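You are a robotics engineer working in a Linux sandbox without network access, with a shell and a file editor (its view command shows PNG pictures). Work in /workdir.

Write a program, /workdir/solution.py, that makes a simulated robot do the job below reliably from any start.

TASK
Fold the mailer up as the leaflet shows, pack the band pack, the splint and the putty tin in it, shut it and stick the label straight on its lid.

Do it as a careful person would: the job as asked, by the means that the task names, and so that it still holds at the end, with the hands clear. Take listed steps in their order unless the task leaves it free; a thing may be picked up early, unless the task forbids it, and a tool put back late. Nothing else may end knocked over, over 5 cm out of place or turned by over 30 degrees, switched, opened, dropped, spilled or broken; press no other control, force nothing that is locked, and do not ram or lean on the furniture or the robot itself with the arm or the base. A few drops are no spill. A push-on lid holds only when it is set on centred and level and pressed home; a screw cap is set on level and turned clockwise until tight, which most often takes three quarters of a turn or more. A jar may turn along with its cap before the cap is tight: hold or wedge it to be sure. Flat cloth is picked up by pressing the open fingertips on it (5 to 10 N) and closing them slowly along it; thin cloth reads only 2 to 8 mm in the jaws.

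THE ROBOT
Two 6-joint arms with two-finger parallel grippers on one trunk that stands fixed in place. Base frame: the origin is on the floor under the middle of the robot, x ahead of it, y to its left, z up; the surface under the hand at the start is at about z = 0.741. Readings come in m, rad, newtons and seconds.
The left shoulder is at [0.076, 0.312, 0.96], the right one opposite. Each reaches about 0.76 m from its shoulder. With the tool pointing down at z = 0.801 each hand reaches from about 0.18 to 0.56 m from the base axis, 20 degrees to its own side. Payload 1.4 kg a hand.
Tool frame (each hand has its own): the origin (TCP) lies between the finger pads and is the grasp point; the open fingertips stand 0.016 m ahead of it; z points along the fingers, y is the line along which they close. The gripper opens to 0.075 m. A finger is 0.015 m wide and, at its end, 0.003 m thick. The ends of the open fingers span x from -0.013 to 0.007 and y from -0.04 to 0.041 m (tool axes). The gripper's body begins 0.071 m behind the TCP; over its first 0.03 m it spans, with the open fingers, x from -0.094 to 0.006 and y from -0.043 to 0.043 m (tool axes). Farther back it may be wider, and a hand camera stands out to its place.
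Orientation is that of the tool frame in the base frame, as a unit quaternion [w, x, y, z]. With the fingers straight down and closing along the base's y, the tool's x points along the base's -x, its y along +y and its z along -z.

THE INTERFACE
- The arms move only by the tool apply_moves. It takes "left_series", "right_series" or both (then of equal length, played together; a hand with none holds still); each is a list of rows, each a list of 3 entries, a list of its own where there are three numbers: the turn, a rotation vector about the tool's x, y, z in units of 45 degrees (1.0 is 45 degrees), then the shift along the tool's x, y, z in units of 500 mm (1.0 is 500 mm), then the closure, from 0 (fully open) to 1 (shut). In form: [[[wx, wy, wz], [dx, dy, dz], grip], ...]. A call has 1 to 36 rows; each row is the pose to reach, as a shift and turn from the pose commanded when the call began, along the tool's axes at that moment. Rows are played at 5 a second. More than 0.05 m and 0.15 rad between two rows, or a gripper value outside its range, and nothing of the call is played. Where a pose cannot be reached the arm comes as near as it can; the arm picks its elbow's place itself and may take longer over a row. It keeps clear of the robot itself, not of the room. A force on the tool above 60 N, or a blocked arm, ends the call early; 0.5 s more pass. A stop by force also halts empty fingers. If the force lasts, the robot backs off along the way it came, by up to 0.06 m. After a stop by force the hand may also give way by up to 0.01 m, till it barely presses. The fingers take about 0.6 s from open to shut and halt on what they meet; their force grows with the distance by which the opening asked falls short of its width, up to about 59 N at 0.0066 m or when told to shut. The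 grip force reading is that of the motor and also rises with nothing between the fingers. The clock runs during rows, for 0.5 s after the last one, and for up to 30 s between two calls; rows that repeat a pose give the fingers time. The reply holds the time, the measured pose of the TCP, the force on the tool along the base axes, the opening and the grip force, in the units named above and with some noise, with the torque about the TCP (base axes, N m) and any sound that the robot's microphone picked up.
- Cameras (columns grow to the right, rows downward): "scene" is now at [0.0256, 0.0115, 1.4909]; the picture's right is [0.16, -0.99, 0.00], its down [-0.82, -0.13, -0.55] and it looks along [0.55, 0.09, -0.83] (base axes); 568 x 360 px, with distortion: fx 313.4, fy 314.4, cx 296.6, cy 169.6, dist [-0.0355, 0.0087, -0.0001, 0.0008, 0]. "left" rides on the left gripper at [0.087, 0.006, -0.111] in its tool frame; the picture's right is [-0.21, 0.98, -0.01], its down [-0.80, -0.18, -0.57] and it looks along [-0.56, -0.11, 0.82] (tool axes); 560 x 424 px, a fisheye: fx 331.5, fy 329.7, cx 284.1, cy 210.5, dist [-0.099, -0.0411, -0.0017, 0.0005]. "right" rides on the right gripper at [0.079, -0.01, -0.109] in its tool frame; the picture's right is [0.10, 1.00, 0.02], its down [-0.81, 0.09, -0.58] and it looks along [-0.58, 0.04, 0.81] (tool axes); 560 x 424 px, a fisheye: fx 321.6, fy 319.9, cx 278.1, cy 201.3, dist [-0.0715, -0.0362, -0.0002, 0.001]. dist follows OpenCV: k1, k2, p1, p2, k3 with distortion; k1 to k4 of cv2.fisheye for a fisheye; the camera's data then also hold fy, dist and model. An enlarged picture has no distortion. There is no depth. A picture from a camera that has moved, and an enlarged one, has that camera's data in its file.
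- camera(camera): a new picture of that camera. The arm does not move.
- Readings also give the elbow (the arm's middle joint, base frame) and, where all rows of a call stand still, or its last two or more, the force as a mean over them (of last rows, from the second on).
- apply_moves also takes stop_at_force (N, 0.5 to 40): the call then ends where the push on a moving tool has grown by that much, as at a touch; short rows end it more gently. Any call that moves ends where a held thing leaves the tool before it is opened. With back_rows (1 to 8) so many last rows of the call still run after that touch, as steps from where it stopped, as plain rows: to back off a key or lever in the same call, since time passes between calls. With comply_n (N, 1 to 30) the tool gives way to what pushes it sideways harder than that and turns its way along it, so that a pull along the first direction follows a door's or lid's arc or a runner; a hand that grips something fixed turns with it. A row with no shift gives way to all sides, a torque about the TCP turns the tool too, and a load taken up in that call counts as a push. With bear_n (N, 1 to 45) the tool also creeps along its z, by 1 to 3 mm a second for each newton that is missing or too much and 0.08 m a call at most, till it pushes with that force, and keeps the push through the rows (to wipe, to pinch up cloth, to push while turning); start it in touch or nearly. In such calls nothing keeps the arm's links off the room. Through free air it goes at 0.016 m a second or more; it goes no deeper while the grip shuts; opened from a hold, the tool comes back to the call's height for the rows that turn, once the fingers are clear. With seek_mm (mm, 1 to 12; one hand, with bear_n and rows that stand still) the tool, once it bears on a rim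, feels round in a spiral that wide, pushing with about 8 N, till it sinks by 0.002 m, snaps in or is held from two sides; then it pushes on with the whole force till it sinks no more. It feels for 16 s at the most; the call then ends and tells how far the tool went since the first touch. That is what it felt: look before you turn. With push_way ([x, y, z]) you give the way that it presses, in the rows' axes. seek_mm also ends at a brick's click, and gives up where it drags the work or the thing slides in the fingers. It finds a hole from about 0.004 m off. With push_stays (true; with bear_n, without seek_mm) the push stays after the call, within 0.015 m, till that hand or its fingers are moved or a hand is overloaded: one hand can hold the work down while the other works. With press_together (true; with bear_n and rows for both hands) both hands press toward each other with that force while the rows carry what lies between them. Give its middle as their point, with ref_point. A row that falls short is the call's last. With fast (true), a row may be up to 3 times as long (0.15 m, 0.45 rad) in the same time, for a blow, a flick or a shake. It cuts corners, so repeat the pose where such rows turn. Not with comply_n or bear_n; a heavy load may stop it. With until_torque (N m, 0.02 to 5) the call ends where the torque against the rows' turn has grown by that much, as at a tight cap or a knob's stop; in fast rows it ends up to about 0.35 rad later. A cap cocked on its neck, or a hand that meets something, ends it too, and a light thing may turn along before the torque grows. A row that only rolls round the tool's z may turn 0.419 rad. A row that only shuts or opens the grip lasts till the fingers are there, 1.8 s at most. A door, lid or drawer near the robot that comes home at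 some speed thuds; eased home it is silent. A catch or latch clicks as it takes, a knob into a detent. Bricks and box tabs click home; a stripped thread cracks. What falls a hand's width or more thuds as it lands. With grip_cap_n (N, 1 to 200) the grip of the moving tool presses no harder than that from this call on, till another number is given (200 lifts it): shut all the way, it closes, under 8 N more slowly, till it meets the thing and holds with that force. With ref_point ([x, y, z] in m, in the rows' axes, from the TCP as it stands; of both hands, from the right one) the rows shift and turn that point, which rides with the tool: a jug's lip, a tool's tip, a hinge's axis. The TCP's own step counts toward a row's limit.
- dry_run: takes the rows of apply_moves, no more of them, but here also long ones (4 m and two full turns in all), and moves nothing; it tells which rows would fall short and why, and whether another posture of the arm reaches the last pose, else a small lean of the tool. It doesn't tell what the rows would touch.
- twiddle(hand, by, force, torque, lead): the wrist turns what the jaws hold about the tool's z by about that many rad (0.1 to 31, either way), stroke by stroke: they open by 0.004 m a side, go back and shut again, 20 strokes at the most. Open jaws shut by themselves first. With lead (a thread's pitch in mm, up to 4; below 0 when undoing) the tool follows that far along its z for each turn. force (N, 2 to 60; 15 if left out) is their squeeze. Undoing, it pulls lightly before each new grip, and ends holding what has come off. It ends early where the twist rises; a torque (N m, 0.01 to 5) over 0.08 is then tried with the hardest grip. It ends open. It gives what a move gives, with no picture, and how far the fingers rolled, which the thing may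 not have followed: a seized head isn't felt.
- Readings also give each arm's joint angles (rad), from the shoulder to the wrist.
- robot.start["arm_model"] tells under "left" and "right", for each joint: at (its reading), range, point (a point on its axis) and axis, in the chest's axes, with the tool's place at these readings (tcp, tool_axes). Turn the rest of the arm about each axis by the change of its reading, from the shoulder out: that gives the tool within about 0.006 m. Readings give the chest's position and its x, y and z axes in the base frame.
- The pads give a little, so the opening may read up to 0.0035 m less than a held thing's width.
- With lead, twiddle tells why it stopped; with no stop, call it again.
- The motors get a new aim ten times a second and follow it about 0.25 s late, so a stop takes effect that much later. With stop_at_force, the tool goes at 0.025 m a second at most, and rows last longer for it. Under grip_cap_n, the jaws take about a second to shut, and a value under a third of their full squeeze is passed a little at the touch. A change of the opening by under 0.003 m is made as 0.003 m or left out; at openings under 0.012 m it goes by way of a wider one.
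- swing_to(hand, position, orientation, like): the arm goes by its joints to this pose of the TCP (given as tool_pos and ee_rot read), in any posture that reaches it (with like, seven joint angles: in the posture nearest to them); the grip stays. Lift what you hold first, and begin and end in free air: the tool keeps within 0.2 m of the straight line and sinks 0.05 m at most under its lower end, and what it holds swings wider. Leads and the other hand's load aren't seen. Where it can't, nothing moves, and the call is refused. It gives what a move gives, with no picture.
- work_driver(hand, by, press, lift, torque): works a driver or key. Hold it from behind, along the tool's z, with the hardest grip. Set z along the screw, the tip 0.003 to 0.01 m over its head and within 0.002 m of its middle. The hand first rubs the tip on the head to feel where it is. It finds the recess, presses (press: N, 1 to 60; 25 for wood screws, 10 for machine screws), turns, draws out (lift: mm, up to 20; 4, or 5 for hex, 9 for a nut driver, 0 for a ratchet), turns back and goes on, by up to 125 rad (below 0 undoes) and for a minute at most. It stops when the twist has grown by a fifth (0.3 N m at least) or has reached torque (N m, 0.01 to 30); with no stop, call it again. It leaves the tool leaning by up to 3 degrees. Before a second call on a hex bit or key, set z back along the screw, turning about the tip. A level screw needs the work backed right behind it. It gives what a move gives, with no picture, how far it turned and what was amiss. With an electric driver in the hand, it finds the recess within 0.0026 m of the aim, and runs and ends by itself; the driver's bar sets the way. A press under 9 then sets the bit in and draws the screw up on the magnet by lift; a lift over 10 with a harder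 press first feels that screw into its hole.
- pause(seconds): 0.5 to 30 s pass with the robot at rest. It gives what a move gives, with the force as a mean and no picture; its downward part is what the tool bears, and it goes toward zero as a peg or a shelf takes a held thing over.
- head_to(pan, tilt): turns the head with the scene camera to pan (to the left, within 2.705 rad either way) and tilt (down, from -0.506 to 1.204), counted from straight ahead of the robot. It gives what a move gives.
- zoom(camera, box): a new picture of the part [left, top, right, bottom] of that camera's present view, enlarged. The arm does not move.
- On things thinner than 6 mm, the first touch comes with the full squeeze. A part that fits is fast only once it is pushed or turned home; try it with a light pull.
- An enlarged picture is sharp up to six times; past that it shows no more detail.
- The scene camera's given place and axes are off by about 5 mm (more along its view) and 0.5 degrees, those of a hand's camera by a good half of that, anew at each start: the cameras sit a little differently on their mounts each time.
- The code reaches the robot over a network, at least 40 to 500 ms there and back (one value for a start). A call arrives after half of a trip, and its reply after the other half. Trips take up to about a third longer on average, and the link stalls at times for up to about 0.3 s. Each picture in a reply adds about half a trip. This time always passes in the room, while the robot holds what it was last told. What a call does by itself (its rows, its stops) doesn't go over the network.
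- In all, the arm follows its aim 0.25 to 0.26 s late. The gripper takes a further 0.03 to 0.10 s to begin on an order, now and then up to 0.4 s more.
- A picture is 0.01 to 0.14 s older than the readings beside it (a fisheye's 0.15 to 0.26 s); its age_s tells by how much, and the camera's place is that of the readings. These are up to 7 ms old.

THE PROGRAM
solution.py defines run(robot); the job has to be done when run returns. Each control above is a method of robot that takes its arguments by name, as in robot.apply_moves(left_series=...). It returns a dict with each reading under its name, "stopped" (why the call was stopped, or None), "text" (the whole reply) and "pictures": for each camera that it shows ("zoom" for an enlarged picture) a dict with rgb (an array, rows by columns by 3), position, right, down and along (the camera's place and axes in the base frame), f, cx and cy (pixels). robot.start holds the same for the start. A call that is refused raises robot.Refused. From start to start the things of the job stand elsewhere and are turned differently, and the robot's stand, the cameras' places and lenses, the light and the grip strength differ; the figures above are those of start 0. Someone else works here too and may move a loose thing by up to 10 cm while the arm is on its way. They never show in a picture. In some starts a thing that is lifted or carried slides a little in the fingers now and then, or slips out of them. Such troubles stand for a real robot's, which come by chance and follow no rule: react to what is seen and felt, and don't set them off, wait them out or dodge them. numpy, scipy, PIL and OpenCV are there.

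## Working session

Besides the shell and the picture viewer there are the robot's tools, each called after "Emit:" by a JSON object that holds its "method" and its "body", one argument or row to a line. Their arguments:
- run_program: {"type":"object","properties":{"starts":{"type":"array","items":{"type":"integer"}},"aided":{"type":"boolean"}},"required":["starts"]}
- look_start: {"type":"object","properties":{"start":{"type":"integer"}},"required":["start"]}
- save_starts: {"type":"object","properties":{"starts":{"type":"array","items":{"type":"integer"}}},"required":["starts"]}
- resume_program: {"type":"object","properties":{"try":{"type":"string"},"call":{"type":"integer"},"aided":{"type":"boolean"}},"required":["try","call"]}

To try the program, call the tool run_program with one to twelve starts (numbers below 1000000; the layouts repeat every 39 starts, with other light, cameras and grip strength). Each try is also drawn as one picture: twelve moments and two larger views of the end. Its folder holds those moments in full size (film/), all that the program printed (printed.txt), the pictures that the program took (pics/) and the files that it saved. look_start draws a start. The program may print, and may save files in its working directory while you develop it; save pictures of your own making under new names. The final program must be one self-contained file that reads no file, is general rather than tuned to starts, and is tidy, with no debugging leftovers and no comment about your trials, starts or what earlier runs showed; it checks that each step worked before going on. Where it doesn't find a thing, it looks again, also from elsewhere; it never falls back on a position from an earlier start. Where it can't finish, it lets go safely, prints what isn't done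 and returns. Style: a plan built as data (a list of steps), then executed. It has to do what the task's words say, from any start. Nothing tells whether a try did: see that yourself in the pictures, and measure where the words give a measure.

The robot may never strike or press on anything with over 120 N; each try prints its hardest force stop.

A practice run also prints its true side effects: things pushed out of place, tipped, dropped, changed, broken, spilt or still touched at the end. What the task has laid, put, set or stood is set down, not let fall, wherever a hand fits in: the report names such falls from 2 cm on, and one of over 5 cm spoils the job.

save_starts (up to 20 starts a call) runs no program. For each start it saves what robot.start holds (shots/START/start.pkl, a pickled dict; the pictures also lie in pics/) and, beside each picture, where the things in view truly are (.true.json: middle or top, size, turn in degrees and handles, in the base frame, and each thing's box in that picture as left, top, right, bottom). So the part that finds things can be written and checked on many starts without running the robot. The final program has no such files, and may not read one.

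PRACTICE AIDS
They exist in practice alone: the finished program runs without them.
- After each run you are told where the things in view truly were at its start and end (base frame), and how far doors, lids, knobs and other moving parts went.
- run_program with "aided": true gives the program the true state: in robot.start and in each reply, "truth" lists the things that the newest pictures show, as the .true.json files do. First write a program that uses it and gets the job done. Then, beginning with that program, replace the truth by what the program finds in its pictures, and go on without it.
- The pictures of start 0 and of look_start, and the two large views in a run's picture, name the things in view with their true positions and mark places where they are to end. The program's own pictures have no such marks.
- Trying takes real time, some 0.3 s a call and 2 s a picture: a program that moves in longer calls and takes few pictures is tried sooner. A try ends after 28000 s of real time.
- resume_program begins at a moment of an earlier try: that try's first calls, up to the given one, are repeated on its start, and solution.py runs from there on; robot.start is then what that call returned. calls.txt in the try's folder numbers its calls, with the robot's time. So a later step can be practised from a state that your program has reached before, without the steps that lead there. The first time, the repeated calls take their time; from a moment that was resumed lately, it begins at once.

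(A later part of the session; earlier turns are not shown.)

View /workdir/runs/176_start2000/film.png

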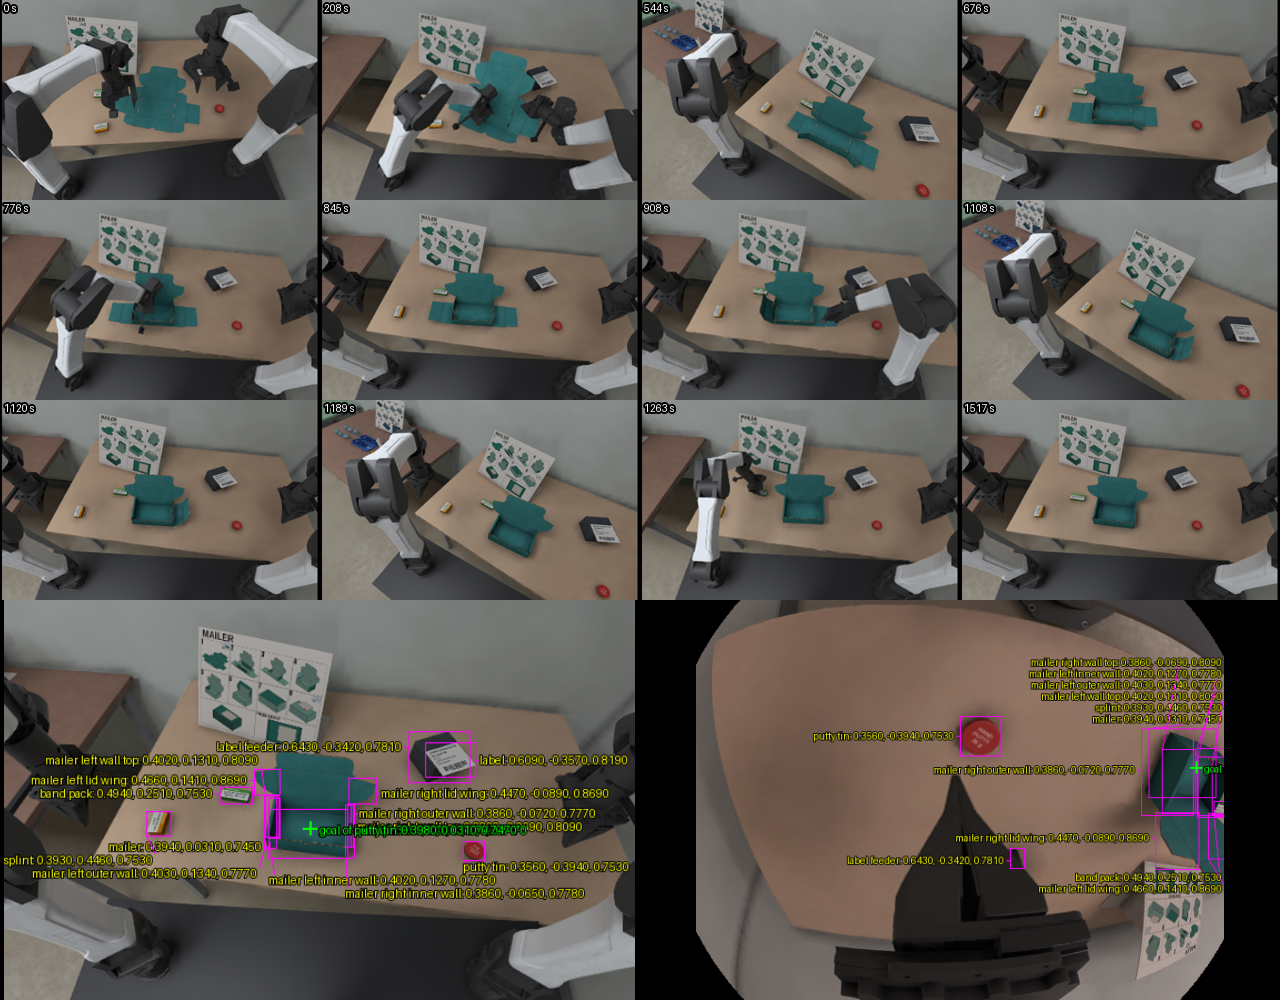

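```bash
cd /workdir; cat > tmp/lv.py <<'E'
import sys,json,glob;sys.path.insert(0,'/workdir')
from clean import *
np.set_printoptions(formatter={'float':lambda v:'%.0f'%v},linewidth=200)
def load(run,n):
    f=glob.glob(f'/workdir/runs/{run}/pics/{n:03d}_*.png')[0] if isinstance(n,int) else f'/workdir/runs/{run}/pics/{n}.png'
    d=json.load(open(f[:-3]+'json'));d['rgb']=cv2.imread(f)[...,::-1];v=View(d);v.raw=d['rgb'];return v
def mont(ims,c,s=1):
    ims=[cv2.resize(np.ascontiguousarray(i[...,::-1]),(int(568*s),int(380*s)),interpolation=cv2.INTER_AREA) for i in ims];ims+=[ims[0]*0]*(-len(ims)%c)
    cv2.imwrite('/workdir/tmp/m.png',np.vstack([np.hstack(ims[i:i+c]) for i in range(0,len(ims),c)]))
E
python3 - <<'E'
exec(open('/workdir/tmp/lv.py').read())
r='176_start2000';tab=table_hue(load(r,7),.744);ims=[]
for n in (12,783,784,800,801,818,819,961,962):
    v=load(r,n);s=next(spot_item(v,'band pack',.744),None)
    it=s is not None and fit_item(v,'band pack',s,.744,tab)
    print(n,s is not None and s*1e3,it and (it.place[:3,3]*1e3,yaw_of(it.place)/DEG,it.size*1e3))
    if it and len(ims)<3:
        im=v.raw.copy()
        for p in v.project(box_points(it.place,it.size,1)): cv2.circle(im,tuple(p.astype(int)),3,(255,0,255),-1)
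        ims.append(im)
mont(ims+[load(r,n).raw for n in (223,787,965)],3,.7)
E
```

```text
12 [533 234 759] (array([537, 241, 744]), np.float64(82.86401785658389), array([81, 48, 18]))
783 False False
784 False False
800 False False
801 False False
818 False False
819 False False
961 False False
962 False False
```

View /workdir/tmp/m.png

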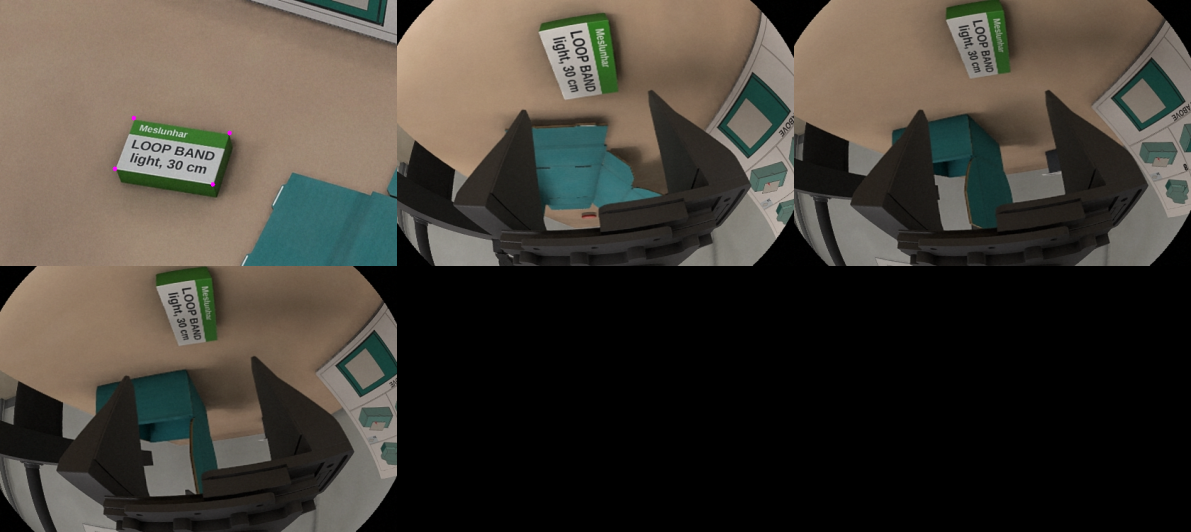

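```bash
cd /workdir && python3 - <<'E'
exec(open('/workdir/tmp/lv.py').read())
r='176_start2000';tab=table_hue(load(r,7),.744);ims=[]
import os
for n in [*range(215,223),*range(778,787),*range(796,804),*range(957,965)]:
    if not os.path.exists(f'runs/{r}/pics/{n:03d}_zoom.png'): continue
    v=load(r,n);s=next(spot_item(v,'band pack',.744),None)
    it=s is not None and fit_item(v,'band pack',s,.744,tab)
    if it: print(n,it.place[:3,3]*1e3,'%.0f'%(yaw_of(it.place)/DEG),it.size*1e3)
for n in (223,787,804,965):
    v=load(r,n);print(n,v.given[:3,3]*1e3,v.given[:3,2]*100,[s*1e3 for s in spot_item(v,'band pack',.744)])
C=[l.split() for l in open(f'runs/{r}/calls.txt')]
def show(a,b): print(' '.join(f"{c[0]}{c[3][0]}{float(c[1])-float(p[1]):.1f}" for p,c in zip(C[a-1:],C[a:b])))
for k,c in enumerate(C):
    if c[3]=='camera' and C[k-1][3]=='pause' and C[k-2][3]=='apply_moves' and k>100: show(k,k+12)
for r in ('176_start2007','176_start2003'):
  C=[l.split() for l in open(f'runs/{r}/calls.txt')];print(r)
  for k,c in enumerate(C):
    if c[3]=='camera' and C[k-1][3]=='pause' and C[k-2][3]=='apply_moves' and k>100: show(k,k+17)
E
```

```text
217 [537 241 744] 83 [82 49 19]
218 [537 241 744] 83 [81 48 18]
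781 [535 242 744] 90 [79 47 18]
782 [529 242 744] 83 [81 48 18]
798 [538 242 744] 87 [79 47 18]
799 [531 243 744] 79 [81 48 18]
959 [500 250 744] 92 [79 47 18]
960 [493 251 744] 83 [80 48 18]
223 [573 334 908] [-25 -76 -60] [array([557, 253, 759])]
787 [567 357 877] [-27 -89 -36] [array([551, 263, 759])]
804 [578 356 877] [-32 -88 -35] [array([554, 262, 759])]
965 [530 367 875] [-26 -90 -36] [array([514, 272, 759])]
166c0.2 167a1.8 168a0.9 169a2.1 170a2.0 171a1.1 172a1.3 173a3.4 174a1.1 175a0.9 176a0.9 177a1.4
188c0.2 189a1.8 190a0.9 191a2.0 192a2.2 193a1.9 194s1.4 195a1.2 196a1.0 197a2.1 198a4.2 199z0.1
736c0.2 737a1.8 738a0.9 739a2.3 740a2.3 741a1.1 742s0.9 743a1.0 744a1.1 745a2.2 746a4.3 747z0.2
753c0.1 754a1.9 755a1.0 756a2.2 757a3.0 758a1.1 759s0.9 760a1.1 761a1.1 762a2.0 763a4.5 764z0.2
770c0.2 771a1.8 772a2.1 773a2.4 774a1.7 775s0.9 776a1.1 777a1.0 778a1.9 779a4.3 780z0.2 781z0.4
786c0.2 787a1.8 788a0.9 789a2.1 790a2.4 791a1.1 792s0.9 793a1.1 794a1.1 795a1.8 796a4.3 797z0.2
814c0.1 815a1.9 816a0.9 817a0.8 818a1.0 819a2.1 820a2.5 821a1.1 822s0.9 823a1.1 824a1.0 825a1.5
847c0.2 848a1.8 849a2.1 850a3.1 851a1.2 852s0.8 853a1.1 854a1.1 855a1.5 856a3.9 857z0.2 858z0.4
877c0.2 878a1.8 879a0.9 880a2.2 881a2.8 882a1.0 883s0.9 884a1.1 885a1.1 886a1.7 887a4.3 888z0.2
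894c0.1 895a1.9 896a2.0 897a2.7 898a1.1 899s0.9 900a1.1 901a1.1 902a1.6 903a4.1 904z0.2 905z0.5
910c0.2 911a1.8 912a0.9 913a2.3 914a2.5 915a1.0 916s0.9 917a1.1 918a1.1 919a1.9 920a4.1 921z0.1
176_start2007
477c0.2 478a1.8 479a1.0 480a2.1 481a1.3 482a1.8 483a2.1 484a4.3 485a1.7 486a0.9 487a0.9 488a0.9 489a1.5 490a1.3 491a1.1 492a2.3 493a3.8
501c0.2 502a1.9 503a0.9 504a2.3 505a1.7 506a1.1 507a2.1 508a4.4 509a1.7 510a0.9 511a0.9 512a2.1 513a1.4 514a1.0 515a2.4 516a5.8 517z0.2
523c0.2 524a1.8 525a0.9 526a0.9 527a1.9 528a2.2 529a1.1 530a2.2 531a5.0 532a1.7 533a0.9 534a0.9 535a0.9 536a1.5 537a1.4 538a1.0 539a2.4
176_start2003
119c0.4 120a2.3 121a2.4 122a2.5 123a1.3 124a1.7 125a2.8 126a1.5 127a1.2 128a1.1 129a1.9 130a1.6 131a1.4 132a2.6 133a2.5 134z0.5 135z0.9
418c0.5 419a2.2 420a1.2 421a2.6 422a2.4 423a1.6 424a2.3 425a5.5 426a1.9 427a1.2 428a1.1 429a1.3 430a1.9 431a1.6 432a1.4 433a2.5 434a4.9
442c0.7 443a2.2 444a1.1 445a3.3 446a2.5 447a1.3 448a2.4 449a6.3 450a2.0 451a1.2 452a1.3 453a1.1 454a2.0 455a1.3 456a1.4 457a2.5 458a5.0
465c0.6 466a2.2 467a1.3 468a1.2 469a2.2 470a1.9 471a1.5 472a1.6 473a3.1 474a1.5 475a1.2 476a1.1 477a1.2 478a2.0 479a1.6 480a1.4 481a2.6
487c0.5 488a2.2 489a1.2 490a2.4 491a2.3 492a1.4 493a2.4 494a5.4 495a2.0 496a1.2 497a1.3 498a1.8 499a1.6 500a1.4 501a2.7 502a4.9 503z0.6
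```

```bash
cd /workdir && cat > tmp/ex0.py <<'E'
import re
def show(tag,r,h='left'):
    print(tag,'t%.1f'%r['time_s'],'o%.1f'%(r[h+'_opening']*1e3),'g',r[h+'_grip_force'],'F',r[h+'_contact_force'],[round(v*1e3) for v in r[h+'_tool_pos']],re.findall('heard.*',r['text']),r['stopped'] or '')
def truth(r,n='band pack'):
    print('  ',[([round(v*1e3,1) for v in t['centre']],t['yaw'],t['tilt'],t['size']) for t in r.get('truth') or [] if t['name']==n])
def grip(robot,c,h='left',n=2,**k):
    r=robot.apply_moves(**{h+'_series':[[[0,0,0],[0,0,0],c]]*n},**k);show(f'grip {c:.2f} {k}',r,h);truth(r);return r
E
cat tmp/ex0.py - > solution.py <<'E'
def run(robot):
    show('start',robot.start);truth(robot.camera(camera='left'))
    grip(robot,1-56/75,grip_cap_n=3);grip(robot,1,grip_cap_n=3);grip(robot,1,grip_cap_n=5)
    truth(robot.camera(camera='left'))
    grip(robot,1,grip_cap_n=5);grip(robot,1,grip_cap_n=7)
E
```

```text
(no output)
```

Emit:
{"method": "resume_program", "body": {
  "try": "176_start2000",
  "call": 190,
  "aided": true
}}

```text
start 2000: the program ran to its end; ended at 384 s after 7 calls; force stops 0; side effects: kit band is still touched; picture: runs/177_start2000/film.png
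truly, at the start (base frame, m): mailer middle [0.41, -0.058, 0.745], turned -108.0 degrees; band pack middle [0.538, 0.242, 0.753], turned -97.0 degrees; mailer inside top [0.414, -0.06, 0.747], turned -108.0 degrees; splint middle [0.329, 0.233, 0.753], turned 97.0 degrees; putty tin middle [0.356, -0.394, 0.753], turned 56.0 degrees; label middle [0.609, -0.357, 0.819], turned -66.0 degrees; mailer left front ear middle [0.362, 0.091, 0.745], turned to -0.0 degrees (shut 90.0, open 0.0); mailer front wall middle [0.322, -0.03, 0.745], turned to 0.0 degrees (shut 90.0, open 0.0); mailer left outer wall middle [0.451, 0.07, 0.745], turned to 0.0 degrees (shut 90.0, open 0.0); mailer left wall top middle [0.462, 0.103, 0.745], turned to 0.0 degrees (shut 90.0, open 0.0); mailer left inner wall middle [0.472, 0.136, 0.745], turned to 0.0 degrees (shut 90.0, open 0.0); mailer right inner wall middle [0.348, -0.253, 0.745], turned to 0.0 degrees (shut 90.0, open 0.0); mailer right wall top middle [0.359, -0.22, 0.745], turned to 0.0 degrees (shut 90.0, open 0.0); mailer right outer wall middle [0.369, -0.187, 0.745], turned to 0.0 degrees (shut 90.0, open 0.0); mailer right front ear middle [0.284, -0.152, 0.745], turned to -0.0 degrees (shut 90.0, open 0.0); mailer left back ear middle [0.536, 0.035, 0.745], turned to 0.0 degrees (shut 90.0, open 0.0)
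truly, at the end (base frame, m): mailer middle [0.408, -0.06, 0.745], turned -108.0 degrees; band pack middle [0.536, 0.243, 0.753], turned -98.0 degrees; mailer inside top [0.412, -0.061, 0.747], turned -108.0 degrees; splint middle [0.393, 0.446, 0.753], turned -179.0 degrees; putty tin middle [0.356, -0.394, 0.753], turned 56.0 degrees; label middle [0.609, -0.357, 0.819], turned -66.0 degrees; mailer left inner wall middle [0.473, 0.133, 0.751], turned to 4.6 degrees (shut 90.0, open 0.0); mailer left wall top middle [0.462, 0.101, 0.746], turned to 5.5 degrees (shut 90.0, open 0.0); mailer left outer wall middle [0.451, 0.068, 0.745], turned to 0.0 degrees (shut 90.0, open 0.0); mailer left back ear middle [0.526, 0.035, 0.768], turned to 0.3 degrees (shut 90.0, open 0.0); mailer left front ear middle [0.385, 0.082, 0.775], turned to -1.1 degrees (shut 90.0, open 0.0); mailer left lid wing middle [0.582, 0.004, 0.837], turned to 0.1 degrees (shut 90.0, open 0.0); mailer leaflet middle [0.807, 0.209, 0.876], turned -107.0 degrees; mailer right inner wall middle [0.344, -0.254, 0.746], turned to 0.0 degrees (shut 90.0, open 0.0); mailer back wall middle [0.487, -0.086, 0.769], turned to 47.7 degrees (shut 90.0, open 0.0); mailer right wall top middle [0.355, -0.221, 0.746], turned to 0.0 degrees (shut 90.0, open 0.0)
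truly, parts that move: mailer left front ear turns from 90 (shut) to 0 (open) degrees: -0 at the start, -2.9 to -0 on the way, -1.1 at the end; mailer front wall turns from 90 (shut) to 0 (open) degrees: 0 at the start, 0 to 135.9 on the way, 80.5 at the end; mailer left outer wall turns from 90 (shut) to 0 (open) degrees: 0 at the start, -2.3 to 2.1 on the way, 0 at the end; mailer left wall top turns from 90 (shut) to 0 (open) degrees: 0 at the start, -0.1 to 20.7 on the way, 5.5 at the end; mailer left inner wall turns from 90 (shut) to 0 (open) degrees: 0 at the start, 0 to 18.4 on the way, 4.6 at the end; mailer right inner wall turns from 90 (shut) to 0 (open) degrees: 0 at the start, 0 to 0 on the way, 0 at the end; mailer right wall top turns from 90 (shut) to 0 (open) degrees: 0 at the start, 0 to 0 on the way, 0 at the end; mailer right outer wall turns from 90 (shut) to 0 (open) degrees: 0 at the start, 0 to 0.8 on the way, 0.6 at the end
start t376.1 o75.0 g 0.0 F [-5.7, -0.2, 1.1] [541, 241, 763] [] 
   [([538.0, 242.0, 753.0], -97.0, 0, [0.08, 0.047, 0.018])]
grip 0.25 {'grip_cap_n': 3} t378.2 o57.0 g 0.0 F [-0.2, -0.1, 0.7] [540, 241, 762] [] 
   [([538.0, 242.0, 753.0], -97.0, 0, [0.08, 0.047, 0.018])]
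grip 1.00 {'grip_cap_n': 3} t379.9 o46.1 g 6.2 F [0.3, -0.6, -0.1] [539, 241, 762] [] 
   [([536.0, 243.0, 753.0], -98.0, 0, [0.08, 0.047, 0.018])]
grip 1.00 {'grip_cap_n': 5} t381.0 o46.1 g 5.9 F [0.7, 0.2, 0.1] [539, 241, 762] [] 
   [([536.0, 243.0, 753.0], -98.0, 0, [0.08, 0.047, 0.018])]
   [([536.0, 243.0, 753.0], -98.0, 0, [0.08, 0.047, 0.018])]
grip 1.00 {'grip_cap_n': 5} t382.4 o46.1 g 5.9 F [0.1, -0.3, 0.3] [539, 241, 762] [] 
   [([536.0, 243.0, 753.0], -98.0, 0, [0.08, 0.047, 0.018])]
grip 1.00 {'grip_cap_n': 7} t383.4 o46.1 g 6.0 F [0.3, -0.5, 0.5] [539, 241, 762] [] 
   [([536.0, 243.0, 753.0], -98.0, 0, [0.08, 0.047, 0.018])]
```

```bash
cd /workdir; python3 - <<'E'
exec(open('/workdir/tmp/lv.py').read())
r='176_start2006'
mont([load(r,n).raw for n in (8,19,23,26,30,33,37,41)],4,.52)
E
```

```text
(no output)
```

View /workdir/tmp/m.png

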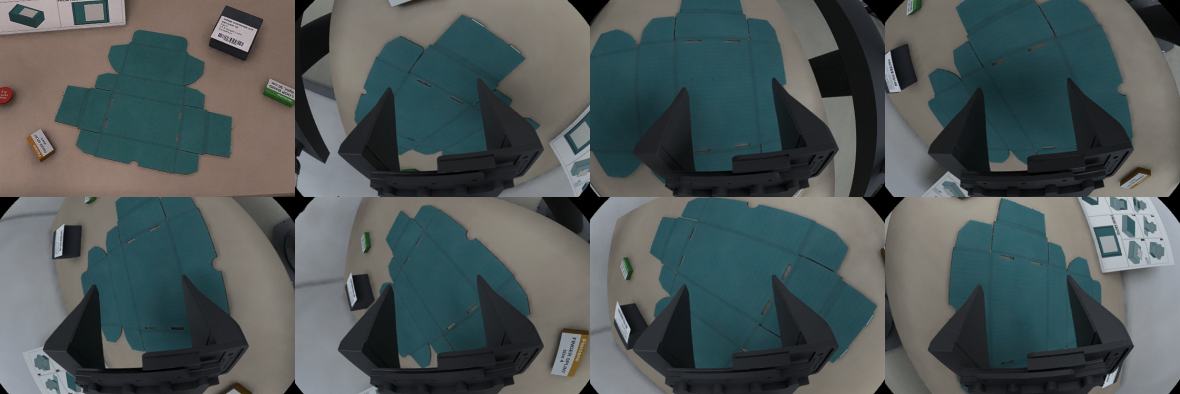

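```bash
cd /workdir && cat >> tmp/lv.py <<'E'
import types
def data(f):
    d=json.load(open(f[:-3]+'json'));d['rgb']=cv2.imread(f)[...,::-1];return d
def surveyed(run):
    F=[f for f in sorted(glob.glob(f'/workdir/runs/{run}/pics/*.png'),key=lambda f:int(f.split('/')[-1].split('_')[0]))][3:]
    def pic(kind):
        while not F[0].endswith(kind+'.png'): F.pop(0)
        return {'pictures':{kind:data(F.pop(0))}}
    robot=types.SimpleNamespace(camera=lambda camera:pic(camera),zoom=lambda **k:pic('zoom'),head_to=lambda **k:0)
    b=Bench(types.SimpleNamespace(arms={},robot=robot,note=lambda r:0,wait=lambda:0));find_blank(b);return b
def seen(b,run,n):
    v=load(run,n);v.pose=v.given@b.eyes.correction;return v
E
python3 - <<'E'
exec(open('/workdir/tmp/lv.py').read())
r='176_start2000';b=surveyed(r);h=b.mailer[2,3];print(h)
for n in (12,217,218,781,782,799,960):
    v=seen(b,r,n);s=next(spot_item(v,'band pack',h),None)
    it=s is not None and fit_item(v,'band pack',s,h,b.table_hue)
    print(n,v.project(s),it.place[:3,3]*1e3,'%.0f'%(yaw_of(it.place)/DEG),it.size*1e3)
r='176_start2006';b=surveyed(r)
for n in (19,23,26,30,33):
    v=load(r,n);red=v.rgb[...,0];print(n,'%.3f'%(greenness(v.rgb)<-.1*red-3).mean(),camera_over_blank(v,b.mailer) is not None,v.rgb[60,100],v.rgb[150,280],v.rgb[380,280])
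E
grep -n "def feel" -A24 runs/176_start2000/solution.py | sed -n 13,20p
```

```text
0.7530879332313638
12 [258 212] [534 236 753] 83 [80 47 18]
217 [76 123] [535 236 753] 83 [81 48 19]
218 [291 172] [534 236 753] 83 [80 47 18]
781 [69 138] [533 237 753] 90 [78 46 18]
782 [294 166] [527 237 753] 83 [80 47 18]
799 [295 163] [529 237 753] 79 [80 47 18]
960 [289 179] [491 245 753] 83 [79 47 18]
19 0.032 True [133 127 117] [38 76 82] [34 35 37]
23 0.003 False [115 110 103] [41 82 90] [33 35 38]
26 0.008 False [115 110 101] [30 57 61] [25 28 28]
30 0.007 False [112 109 103] [37 75 83] [36 38 41]
33 0.014 False [118 122 127] [43 79 87] [37 40 44]
2293-    for closure, cap in ((closure_for(item.size[1] / MM + 8), 3), (1, 3), (1, 5)):  # a gentle touch, then a light grip
2294-        rig.grip(hand, closure, grip_cap_n=cap)
2295-    feel()
2296-    bench.play(held[2:3])
2297-    feel()
2298-    arm.load = 0.04
2299-    del bench.things[name]
2300-    try:
```

```bash
cd /workdir && cat > solution.py <<'E'
import re
def run(robot):
    T=[robot.start['time_s']];out=[]
    def grip(c,cap,n=2):
        r=robot.apply_moves(left_series=[[[0,0,0],[0,0,0],c]]*n,**({'grip_cap_n':cap} if cap else {}))
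        t=[t for t in r.get('truth') or [] if t['name']=='band pack']
        s='%.1fs o%.1f g%.1f%s%s'%(r['time_s']-T[0],r['left_opening']*1e3,r['left_grip_force'],' CRACK' if 'crack' in r['text'] else '',' tilt%d'%t[0]['tilt'] if t and t[0]['tilt'] else '');T[0]=r['time_s'];return s
    def reopen(): grip(0,0);grip(0,200)
    for o in (55.3,55,54.5,54,53):
        print(o,grip(1-o/75,3),'|',grip(1,3),'|',grip(1,5));reopen()
    for cap in (5,3,7):
        out=[]
        for k in range(5): out.append(grip(1,cap));reopen()
        print(cap,' | '.join(out))
E
```

```text
(no output)
```

Emit:
{"method": "resume_program", "body": {
  "try": "176_start2000",
  "call": 190,
  "aided": true
}}

```text
start 2000: the program ran to its end; ended at 514 s after 70 calls; force stops 0; side effects: kit band broken; picture: runs/178_start2000/film.png
truly, at the start (base frame, m): mailer middle [0.41, -0.058, 0.745], turned -108.0 degrees; band pack middle [0.538, 0.242, 0.753], turned -97.0 degrees; mailer inside top [0.414, -0.06, 0.747], turned -108.0 degrees; splint middle [0.329, 0.233, 0.753], turned 97.0 degrees; putty tin middle [0.356, -0.394, 0.753], turned 56.0 degrees; label middle [0.609, -0.357, 0.819], turned -66.0 degrees; mailer left front ear middle [0.362, 0.091, 0.745], turned to -0.0 degrees (shut 90.0, open 0.0); mailer front wall middle [0.322, -0.03, 0.745], turned to 0.0 degrees (shut 90.0, open 0.0); mailer left outer wall middle [0.451, 0.07, 0.745], turned to 0.0 degrees (shut 90.0, open 0.0); mailer left wall top middle [0.462, 0.103, 0.745], turned to 0.0 degrees (shut 90.0, open 0.0); mailer left inner wall middle [0.472, 0.136, 0.745], turned to 0.0 degrees (shut 90.0, open 0.0); mailer right inner wall middle [0.348, -0.253, 0.745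], turned to 0.0 degrees (shut 90.0, open 0.0); mailer right wall top middle [0.359, -0.22, 0.745], turned to 0.0 degrees (shut 90.0, open 0.0); mailer right outer wall middle [0.369, -0.187, 0.745], turned to 0.0 degrees (shut 90.0, open 0.0); mailer right front ear middle [0.284, -0.152, 0.745], turned to -0.0 degrees (shut 90.0, open 0.0); mailer left back ear middle [0.536, 0.035, 0.745], turned to 0.0 degrees (shut 90.0, open 0.0)
truly, at the end (base frame, m): mailer middle [0.408, -0.06, 0.745], turned -108.0 degrees; band pack middle [0.536, 0.243, 0.753], turned -97.0 degrees; mailer inside top [0.412, -0.061, 0.747], turned -108.0 degrees; splint middle [0.393, 0.446, 0.753], turned -179.0 degrees; putty tin middle [0.356, -0.394, 0.753], turned 56.0 degrees; label middle [0.609, -0.357, 0.819], turned -66.0 degrees; mailer left inner wall middle [0.473, 0.133, 0.751], turned to 4.6 degrees (shut 90.0, open 0.0); mailer left wall top middle [0.462, 0.101, 0.746], turned to 5.5 degrees (shut 90.0, open 0.0); mailer left outer wall middle [0.451, 0.068, 0.745], turned to 0.0 degrees (shut 90.0, open 0.0); mailer left back ear middle [0.526, 0.035, 0.768], turned to 0.3 degrees (shut 90.0, open 0.0); mailer left front ear middle [0.385, 0.082, 0.775], turned to -1.1 degrees (shut 90.0, open 0.0); mailer left lid wing middle [0.582, 0.004, 0.837], turned to 0.1 degrees (shut 90.0, open 0.0); mailer leaflet middle [0.807, 0.209, 0.876], turned -107.0 degrees; mailer right inner wall middle [0.344, -0.254, 0.746], turned to 0.0 degrees (shut 90.0, open 0.0); mailer back wall middle [0.487, -0.086, 0.769], turned to 47.7 degrees (shut 90.0, open 0.0); mailer right wall top middle [0.355, -0.221, 0.746], turned to 0.0 degrees (shut 90.0, open 0.0)
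truly, parts that move: mailer left front ear turns from 90 (shut) to 0 (open) degrees: -0 at the start, -1.1 to -0 on the way, -1.1 at the end; mailer front wall turns from 90 (shut) to 0 (open) degrees: 0 at the start, 0 to 80.5 on the way, 80.5 at the end; mailer left outer wall turns from 90 (shut) to 0 (open) degrees: 0 at the start, 0 to 0 on the way, 0 at the end; mailer left wall top turns from 90 (shut) to 0 (open) degrees: 0 at the start, 0 to 5.5 on the way, 5.5 at the end; mailer left inner wall turns from 90 (shut) to 0 (open) degrees: 0 at the start, 0 to 4.6 on the way, 4.6 at the end; mailer right inner wall turns from 90 (shut) to 0 (open) degrees: 0 at the start, 0 to 0 on the way, 0 at the end; mailer right wall top turns from 90 (shut) to 0 (open) degrees: 0 at the start, 0 to 0 on the way, 0 at the end; mailer right outer wall turns from 90 (shut) to 0 (open) degrees: 0 at the start, 0 to 0 on the way, 0 at the end
55.3 2.0s o54.1 g0.1 | 2.2s o41.1 g14.1 CRACK | 1.9s o35.7 g2.7
55 2.0s o53.9 g0.1 | 2.3s o35.4 g3.7 | 1.1s o35.2 g4.8
54.5 2.0s o54.1 g0.1 | 3.0s o34.5 g4.7 | 1.1s o34.5 g4.3
54 2.1s o53.4 g0.1 | 3.3s o33.5 g6.7 | 1.1s o33.5 g7.1
53 2.5s o54.2 g0.0 | 2.3s o33.8 g3.6 | 1.1s o33.8 g4.0
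5 3.9s o33.7 g4.6 | 3.7s o33.7 g4.8 | 3.9s o33.7 g4.4 | 4.4s o33.2 g4.6 | 3.9s o33.3 g3.4
3 3.9s o33.3 g2.1 | 3.9s o33.3 g2.3 | 3.9s o33.3 g2.2 | 3.7s o33.3 g2.2 | 3.9s o33.5 g1.5
7 4.4s o32.5 g5.5 | 3.8s o32.0 g11.0 | 4.3s o32.0 g10.9 | 3.9s o32.0 g10.5 | 4.4s o32.0 g5.7
```

```bash
cd /workdir && cat > solution.py <<'E'
import re
def run(robot):
    T=[robot.start['time_s']];G=[0]
    def rows(*rs):
        r=robot.apply_moves(left_series=[[[0,0,0],[0,0,z/500],1-o/75] for o,z in rs]);G[0]=r['left_grip_force']
        t=[t for t in r.get('truth') or [] if t['name']=='band pack']
        s='%.1f:%.1fs o%.1f g%.1f%s%s'%(rs[-1][0],r['time_s']-T[0],r['left_opening']*1e3,G[0],' CRACK' if 'crack' in r['text'] else '',' z%d'%(t[0]['centre'][2]*1e3) if t and rs[-1][1] else '');T[0]=r['time_s'];return s+(r['stopped'] or '')
    for k,step in enumerate((.5,.7,.5)):
        o=48.5+.2*k;out=[]
        while True:
            out.append(rows((o+5,0),(o,0),(o,0)))
            if G[0]>(7 if k==0 else 4) or o<41: break
            o-=step
        print(' | '.join(out))
    print(*(rows((o+5,0),(o,0),(o,0))[10:] for _ in range(12)),sep='|')
    print(rows((o,-15),(o,-30),(o,-45),(o,-60)),rows((o,-30),(o,0),(o,-30),(o,1)),rows((o,15),(o,30),(o,45),(o,58)),rows((o+9,0),(o+9,0)))
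E
```

```text
(no output)
```

Emit:
{"method": "resume_program", "body": {
  "try": "176_start2000",
  "call": 190,
  "aided": true
}}

```text
start 2000: the program ran to its end; ended at 436 s after 39 calls; force stops 0; side effects: kit band broken; the hand isn't clear of kit band; picture: runs/179_start2000/film.png
truly, at the start (base frame, m): mailer middle [0.41, -0.058, 0.745], turned -108.0 degrees; band pack middle [0.538, 0.242, 0.753], turned -97.0 degrees; mailer inside top [0.414, -0.06, 0.747], turned -108.0 degrees; splint middle [0.329, 0.233, 0.753], turned 97.0 degrees; putty tin middle [0.356, -0.394, 0.753], turned 56.0 degrees; label middle [0.609, -0.357, 0.819], turned -66.0 degrees; mailer left front ear middle [0.362, 0.091, 0.745], turned to -0.0 degrees (shut 90.0, open 0.0); mailer front wall middle [0.322, -0.03, 0.745], turned to 0.0 degrees (shut 90.0, open 0.0); mailer left outer wall middle [0.451, 0.07, 0.745], turned to 0.0 degrees (shut 90.0, open 0.0); mailer left wall top middle [0.462, 0.103, 0.745], turned to 0.0 degrees (shut 90.0, open 0.0); mailer left inner wall middle [0.472, 0.136, 0.745], turned to 0.0 degrees (shut 90.0, open 0.0); mailer right inner wall middle [0.348, -0.253, 0.745], turned to 0.0 degrees (shut 90.0, open 0.0); mailer right wall top middle [0.359, -0.22, 0.745], turned to 0.0 degrees (shut 90.0, open 0.0); mailer right outer wall middle [0.369, -0.187, 0.745], turned to 0.0 degrees (shut 90.0, open 0.0); mailer right front ear middle [0.284, -0.152, 0.745], turned to -0.0 degrees (shut 90.0, open 0.0); mailer left back ear middle [0.536, 0.035, 0.745], turned to 0.0 degrees (shut 90.0, open 0.0)
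truly, at the end (base frame, m): mailer middle [0.408, -0.06, 0.745], turned -108.0 degrees; band pack middle [0.536, 0.243, 0.753], turned -97.0 degrees; mailer inside top [0.412, -0.061, 0.747], turned -108.0 degrees; splint middle [0.393, 0.446, 0.753], turned -179.0 degrees; putty tin middle [0.356, -0.394, 0.753], turned 56.0 degrees; label middle [0.609, -0.357, 0.819], turned -66.0 degrees; mailer left inner wall middle [0.473, 0.133, 0.751], turned to 4.6 degrees (shut 90.0, open 0.0); mailer left wall top middle [0.462, 0.101, 0.746], turned to 5.5 degrees (shut 90.0, open 0.0); mailer left outer wall middle [0.451, 0.068, 0.745], turned to 0.0 degrees (shut 90.0, open 0.0); mailer left back ear middle [0.526, 0.035, 0.768], turned to 0.3 degrees (shut 90.0, open 0.0); mailer left front ear middle [0.385, 0.082, 0.775], turned to -1.1 degrees (shut 90.0, open 0.0); mailer left lid wing middle [0.582, 0.004, 0.837], turned to 0.1 degrees (shut 90.0, open 0.0); mailer leaflet middle [0.807, 0.209, 0.876], turned -107.0 degrees; mailer right inner wall middle [0.344, -0.254, 0.746], turned to 0.0 degrees (shut 90.0, open 0.0); mailer back wall middle [0.487, -0.086, 0.769], turned to 47.7 degrees (shut 90.0, open 0.0); mailer right wall top middle [0.355, -0.221, 0.746], turned to 0.0 degrees (shut 90.0, open 0.0)
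truly, parts that move: mailer left front ear turns from 90 (shut) to 0 (open) degrees: -0 at the start, -1.1 to -0 on the way, -1.1 at the end; mailer front wall turns from 90 (shut) to 0 (open) degrees: 0 at the start, 0 to 0 on the way, 0 at the end; mailer left outer wall turns from 90 (shut) to 0 (open) degrees: 0 at the start, 0 to 0 on the way, 0 at the end; mailer left wall top turns from 90 (shut) to 0 (open) degrees: 0 at the start, 0 to 5.5 on the way, 5.5 at the end; mailer left inner wall turns from 90 (shut) to 0 (open) degrees: 0 at the start, 0 to 4.6 on the way, 4.6 at the end; mailer right inner wall turns from 90 (shut) to 0 (open) degrees: 0 at the start, 0 to 0 on the way, 0 at the end; mailer right wall top turns from 90 (shut) to 0 (open) degrees: 0 at the start, 0 to 0 on the way, 0 at the end; mailer right outer wall turns from 90 (shut) to 0 (open) degrees: 0 at the start, 0 to 0 on the way, 0 at the end
48.5:1.4s o49.0 g0.1 | 48.0:1.9s o47.9 g0.0 | 47.5:1.6s o47.1 g0.8 | 47.0:1.5s o47.1 g0.0 | 46.5:1.7s o46.6 g2.3 | 46.0:1.7s o46.2 g4.1 | 45.5:1.6s o46.1 g4.8 | 45.0:1.5s o45.9 g4.2 | 44.5:1.3s o45.6 g7.5
48.7:1.7s o48.5 g0.1 | 48.0:1.7s o47.4 g0.2 | 47.3:1.4s o47.4 g0.1 | 46.6:1.7s o46.7 g2.0 | 45.9:1.3s o46.2 g2.7 | 45.2:1.5s o45.9 g4.4
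48.9:1.5s o49.0 g0.0 | 48.4:1.7s o47.9 g0.1 | 47.9:1.6s o47.9 g0.0 | 47.4:1.3s o46.9 g0.1 | 46.9:1.5s o46.7 g0.1 | 46.4:1.5s o46.7 g0.0 | 45.9:1.7s o46.2 g2.0 | 45.4:1.6s o45.9 g4.6
o45.7 g4.5|o44.7 g8.1|o45.9 g2.0|o45.6 g0.1 CRACK|o45.6 g0.0|o45.6 g0.2|o45.6 g0.1|o45.6 g0.1|o45.6 g0.0|o45.6 g0.0|o45.6 g0.1|o45.6 g0.1
45.4:1.4s o45.6 g0.1 z753 45.4:1.5s o45.6 g0.0 z753 45.4:1.5s o45.6 g0.1 z753 54.4:1.1s o54.6 g0.1
```

```bash
cd /workdir && sh b.sh clean && wc -l solution.py && cat src/label.py
```

```text
2919 solution.py


# ---------------------------------------------------------------- the label
# Its frame: origin in its middle, x along its long side, y from the edge that overhangs the feeder to the far one.

LABEL_SEAT = pose(None, LID_TOP + 18 * MM * EX)  # as the leaflet shows it


def corner_grasp(frame, point, slope, rolls=(0,), opening=0, back=0, **more):
    """A stop with the fingers on both faces of the label's near right corner, which is at a point (mm) of a frame.

    Where the wrist needs it, the tool is a little steeper, or has another of the rolls than the first.
    """
    skews = np.arange(-52, 69, 8)
    flat = np.array([axes(z, s * np.cross(EZ, z)) for s in (1, -1) for z in rot(np.outer(skews, EZ) * DEG) @ EY])
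    tilts = np.array(list(product((slope, slope + 7, slope + 14), rolls)))
    turns = np.vstack([rot(-EX * down * DEG) @ rot(EY * roll * DEG) @ flat for down, roll in tilts])
    poses = frame @ pose(turns, np.array(point) * MM - turns @ TIP) @ pose(None, -back * MM * EZ)
    costs = np.add.outer(np.sum(((tilts - tilts[0]) / 12) ** 2, 1), np.tile((skews / 30) ** 2, 2)).ravel()
    return Stop(poses, costs, SHUT, closure=closure_for(opening), without=("feeder", "glue", "lid"),
                grasps=np.resize(np.arange(len(flat)), len(turns)), **more)


def label_peeling(frame):
    """Stops that take the label's overhanging corner and peel it off the feeder, its outer edge first."""
    return ([corner_grasp(frame, (42, -34, 0), 6, [0], *jaws) for jaws in ((30, 45), (30, 0), (0, 0))]
            + [corner_grasp(frame, (42, -33, high), 20, (roll, 0.6 * roll), force=pull * EZ, speed=0.02)
               for high, roll, pull in ((6, 0, 2.5), (8, -6, 4), (10, -12, 4))]
            + [corner_grasp(frame, (42, -30, 60), 20, (-8, -4, 0)), corner_grasp(frame, (42, -30, 100), 20)])


def label_laying():
    """Stops that lay the hanging label on the lid, its far edge first, and draw the fingers out from under it."""
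    aim = LABEL_SEAT @ level(-6 * MM, -2.5 * MM, 0, 2 * DEG)  # held by a corner, it sags toward that side
    stations = (((42, -11, 85), 16, 0), ((42, -11, 57), 16, 0), ((42, -23, 42), 10, 0), ((42, -29, 27), 5, 0),
                ((42, -32, 11), 0, 0), ((42, -28, 17), 0, 14), ((62, -48, 29), 0, 14), ((98, -72, 32), 0, 14))
    return [corner_grasp(aim, point, 32, (roll, roll / 2, 0), opening, speed=0.03, swing=90)
            for point, roll, opening in stations]


def label_pressing():
    """Stops that press the label on, spot by spot, with the shut fingertips."""
    spots = [(x, y) for row, y in enumerate((28, 0, -26)) for x in (-34, 0, 32)[::1 if row % 2 else -1]]
    return [touch(LABEL_SEAT[:3, 3] / MM + (x, y, high), EZ, near(2, (-0.3, 0.2, -1), 35), force=-press * EZ,
                  angles=SHUT, without=("lid",))
            for x, y in spots for high, press in ((16, 0), (1, 0), (0, 7), (0, 7), (16, 0))]


def plan_labelling(bench):
    peeling = label_peeling(inverse(bench.mailer) @ bench.label)
    stroke = bench.plan("right", peeling + label_laying())
    return stroke[:len(peeling)], stroke[len(peeling):], bench.plan("right", label_pressing())


def twist_free(bench, pull, is_free):
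    """Plays a stop that pulls against the label's glue, with twists to and fro till that lets go."""
    for twist in (0, -7, 7, -12, 12):
        bench.play(replace(pull, poses=about(apply(pull.poses[0], TIP), EZ * twist * DEG) @ pull.poses))
        if is_free(bench.short_of(pull)):
            return
    raise Trouble("the label's glue does not let go")


def peel_label(bench, stroke):
    """The hand springs up as the label comes off the feeder."""
    bench.play(bench.begin(stroke)[:1])
    bench.home_in("right", stroke.poses[1])
    bench.rig.grip("right", 1)
    bench.play(stroke[3:-3])
    pull = stroke[-3:-2]
    held, free = (apply(T, TIP) for T in (*pull.poses, *bench.pushed(pull)))
    twist_free(bench, pull, lambda lag: lag[2] < 0.5 * (held - free)[2])
    bench.play(stroke[-2:])


def lay_label(bench, laying, pressing):
    """The left hand keeps the lid down, and pins the label itself while the right hand comes off its glue."""
    beside, upon = [(-70, -20), (-70, 0)], [(-20, 10), (-26, 25), (-26, -10)]
    pin = partial(bench.hold, press=9, height=66)
    pin(beside, laying)
    bench.play(laying[:1])
    bench.home_in("right", laying.poses[0])
    bench.play(laying[1:-3])
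    pin(upon + beside, laying[-4:])
    bench.rig.wait(1)
    bench.play(laying[-3:-2])
    bench.play(laying[-2:-1])
    twist_free(bench, laying[-1:], lambda lag: np.linalg.norm(lag) < 15 * MM)
    pin(beside, pressing)
    bench.play(bench.begin(pressing))
    bench.step_back()


def is_labelled(bench):
    """Whether the label lies straight on the lid, all of it."""
    find_mailer(bench)
    top = apply(bench.mailer, LID_TOP)
    view = bench.eyes.close_up(top, 0.15, 0.1)
    yaws = yaw_of(bench.mailer) / DEG + np.arange(-30, 31, 3)
    label = fit_label(view, best_rectangle(view, whiteness(view, bench.table_hue), top, 0.1, LABEL, yaws)[0])
    if label is None:
        return False
    label = inverse(bench.mailer) @ label
    return abs(yaw_of(label)) < 8 * DEG and np.all(np.abs(apply(label, rim_of(LABEL)[0]))[:, :2] < (0.093, 0.063))


def stick_label(bench, attempt):
    if attempt and is_labelled(bench):
        bench.achieved.add("label")
        return
    feeder = bench.label
    find_label(bench)
    if gap(feeder, bench.label)[0] > 0.11:
        bench.label = feeder
        raise Trouble("the label is no longer on its feeder")
    peeling, laying, pressing = plan_labelling(bench)
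    peel_label(bench, peeling)
    lay_label(bench, laying, pressing)
    if is_labelled(bench):
        bench.achieved.add("label")
```

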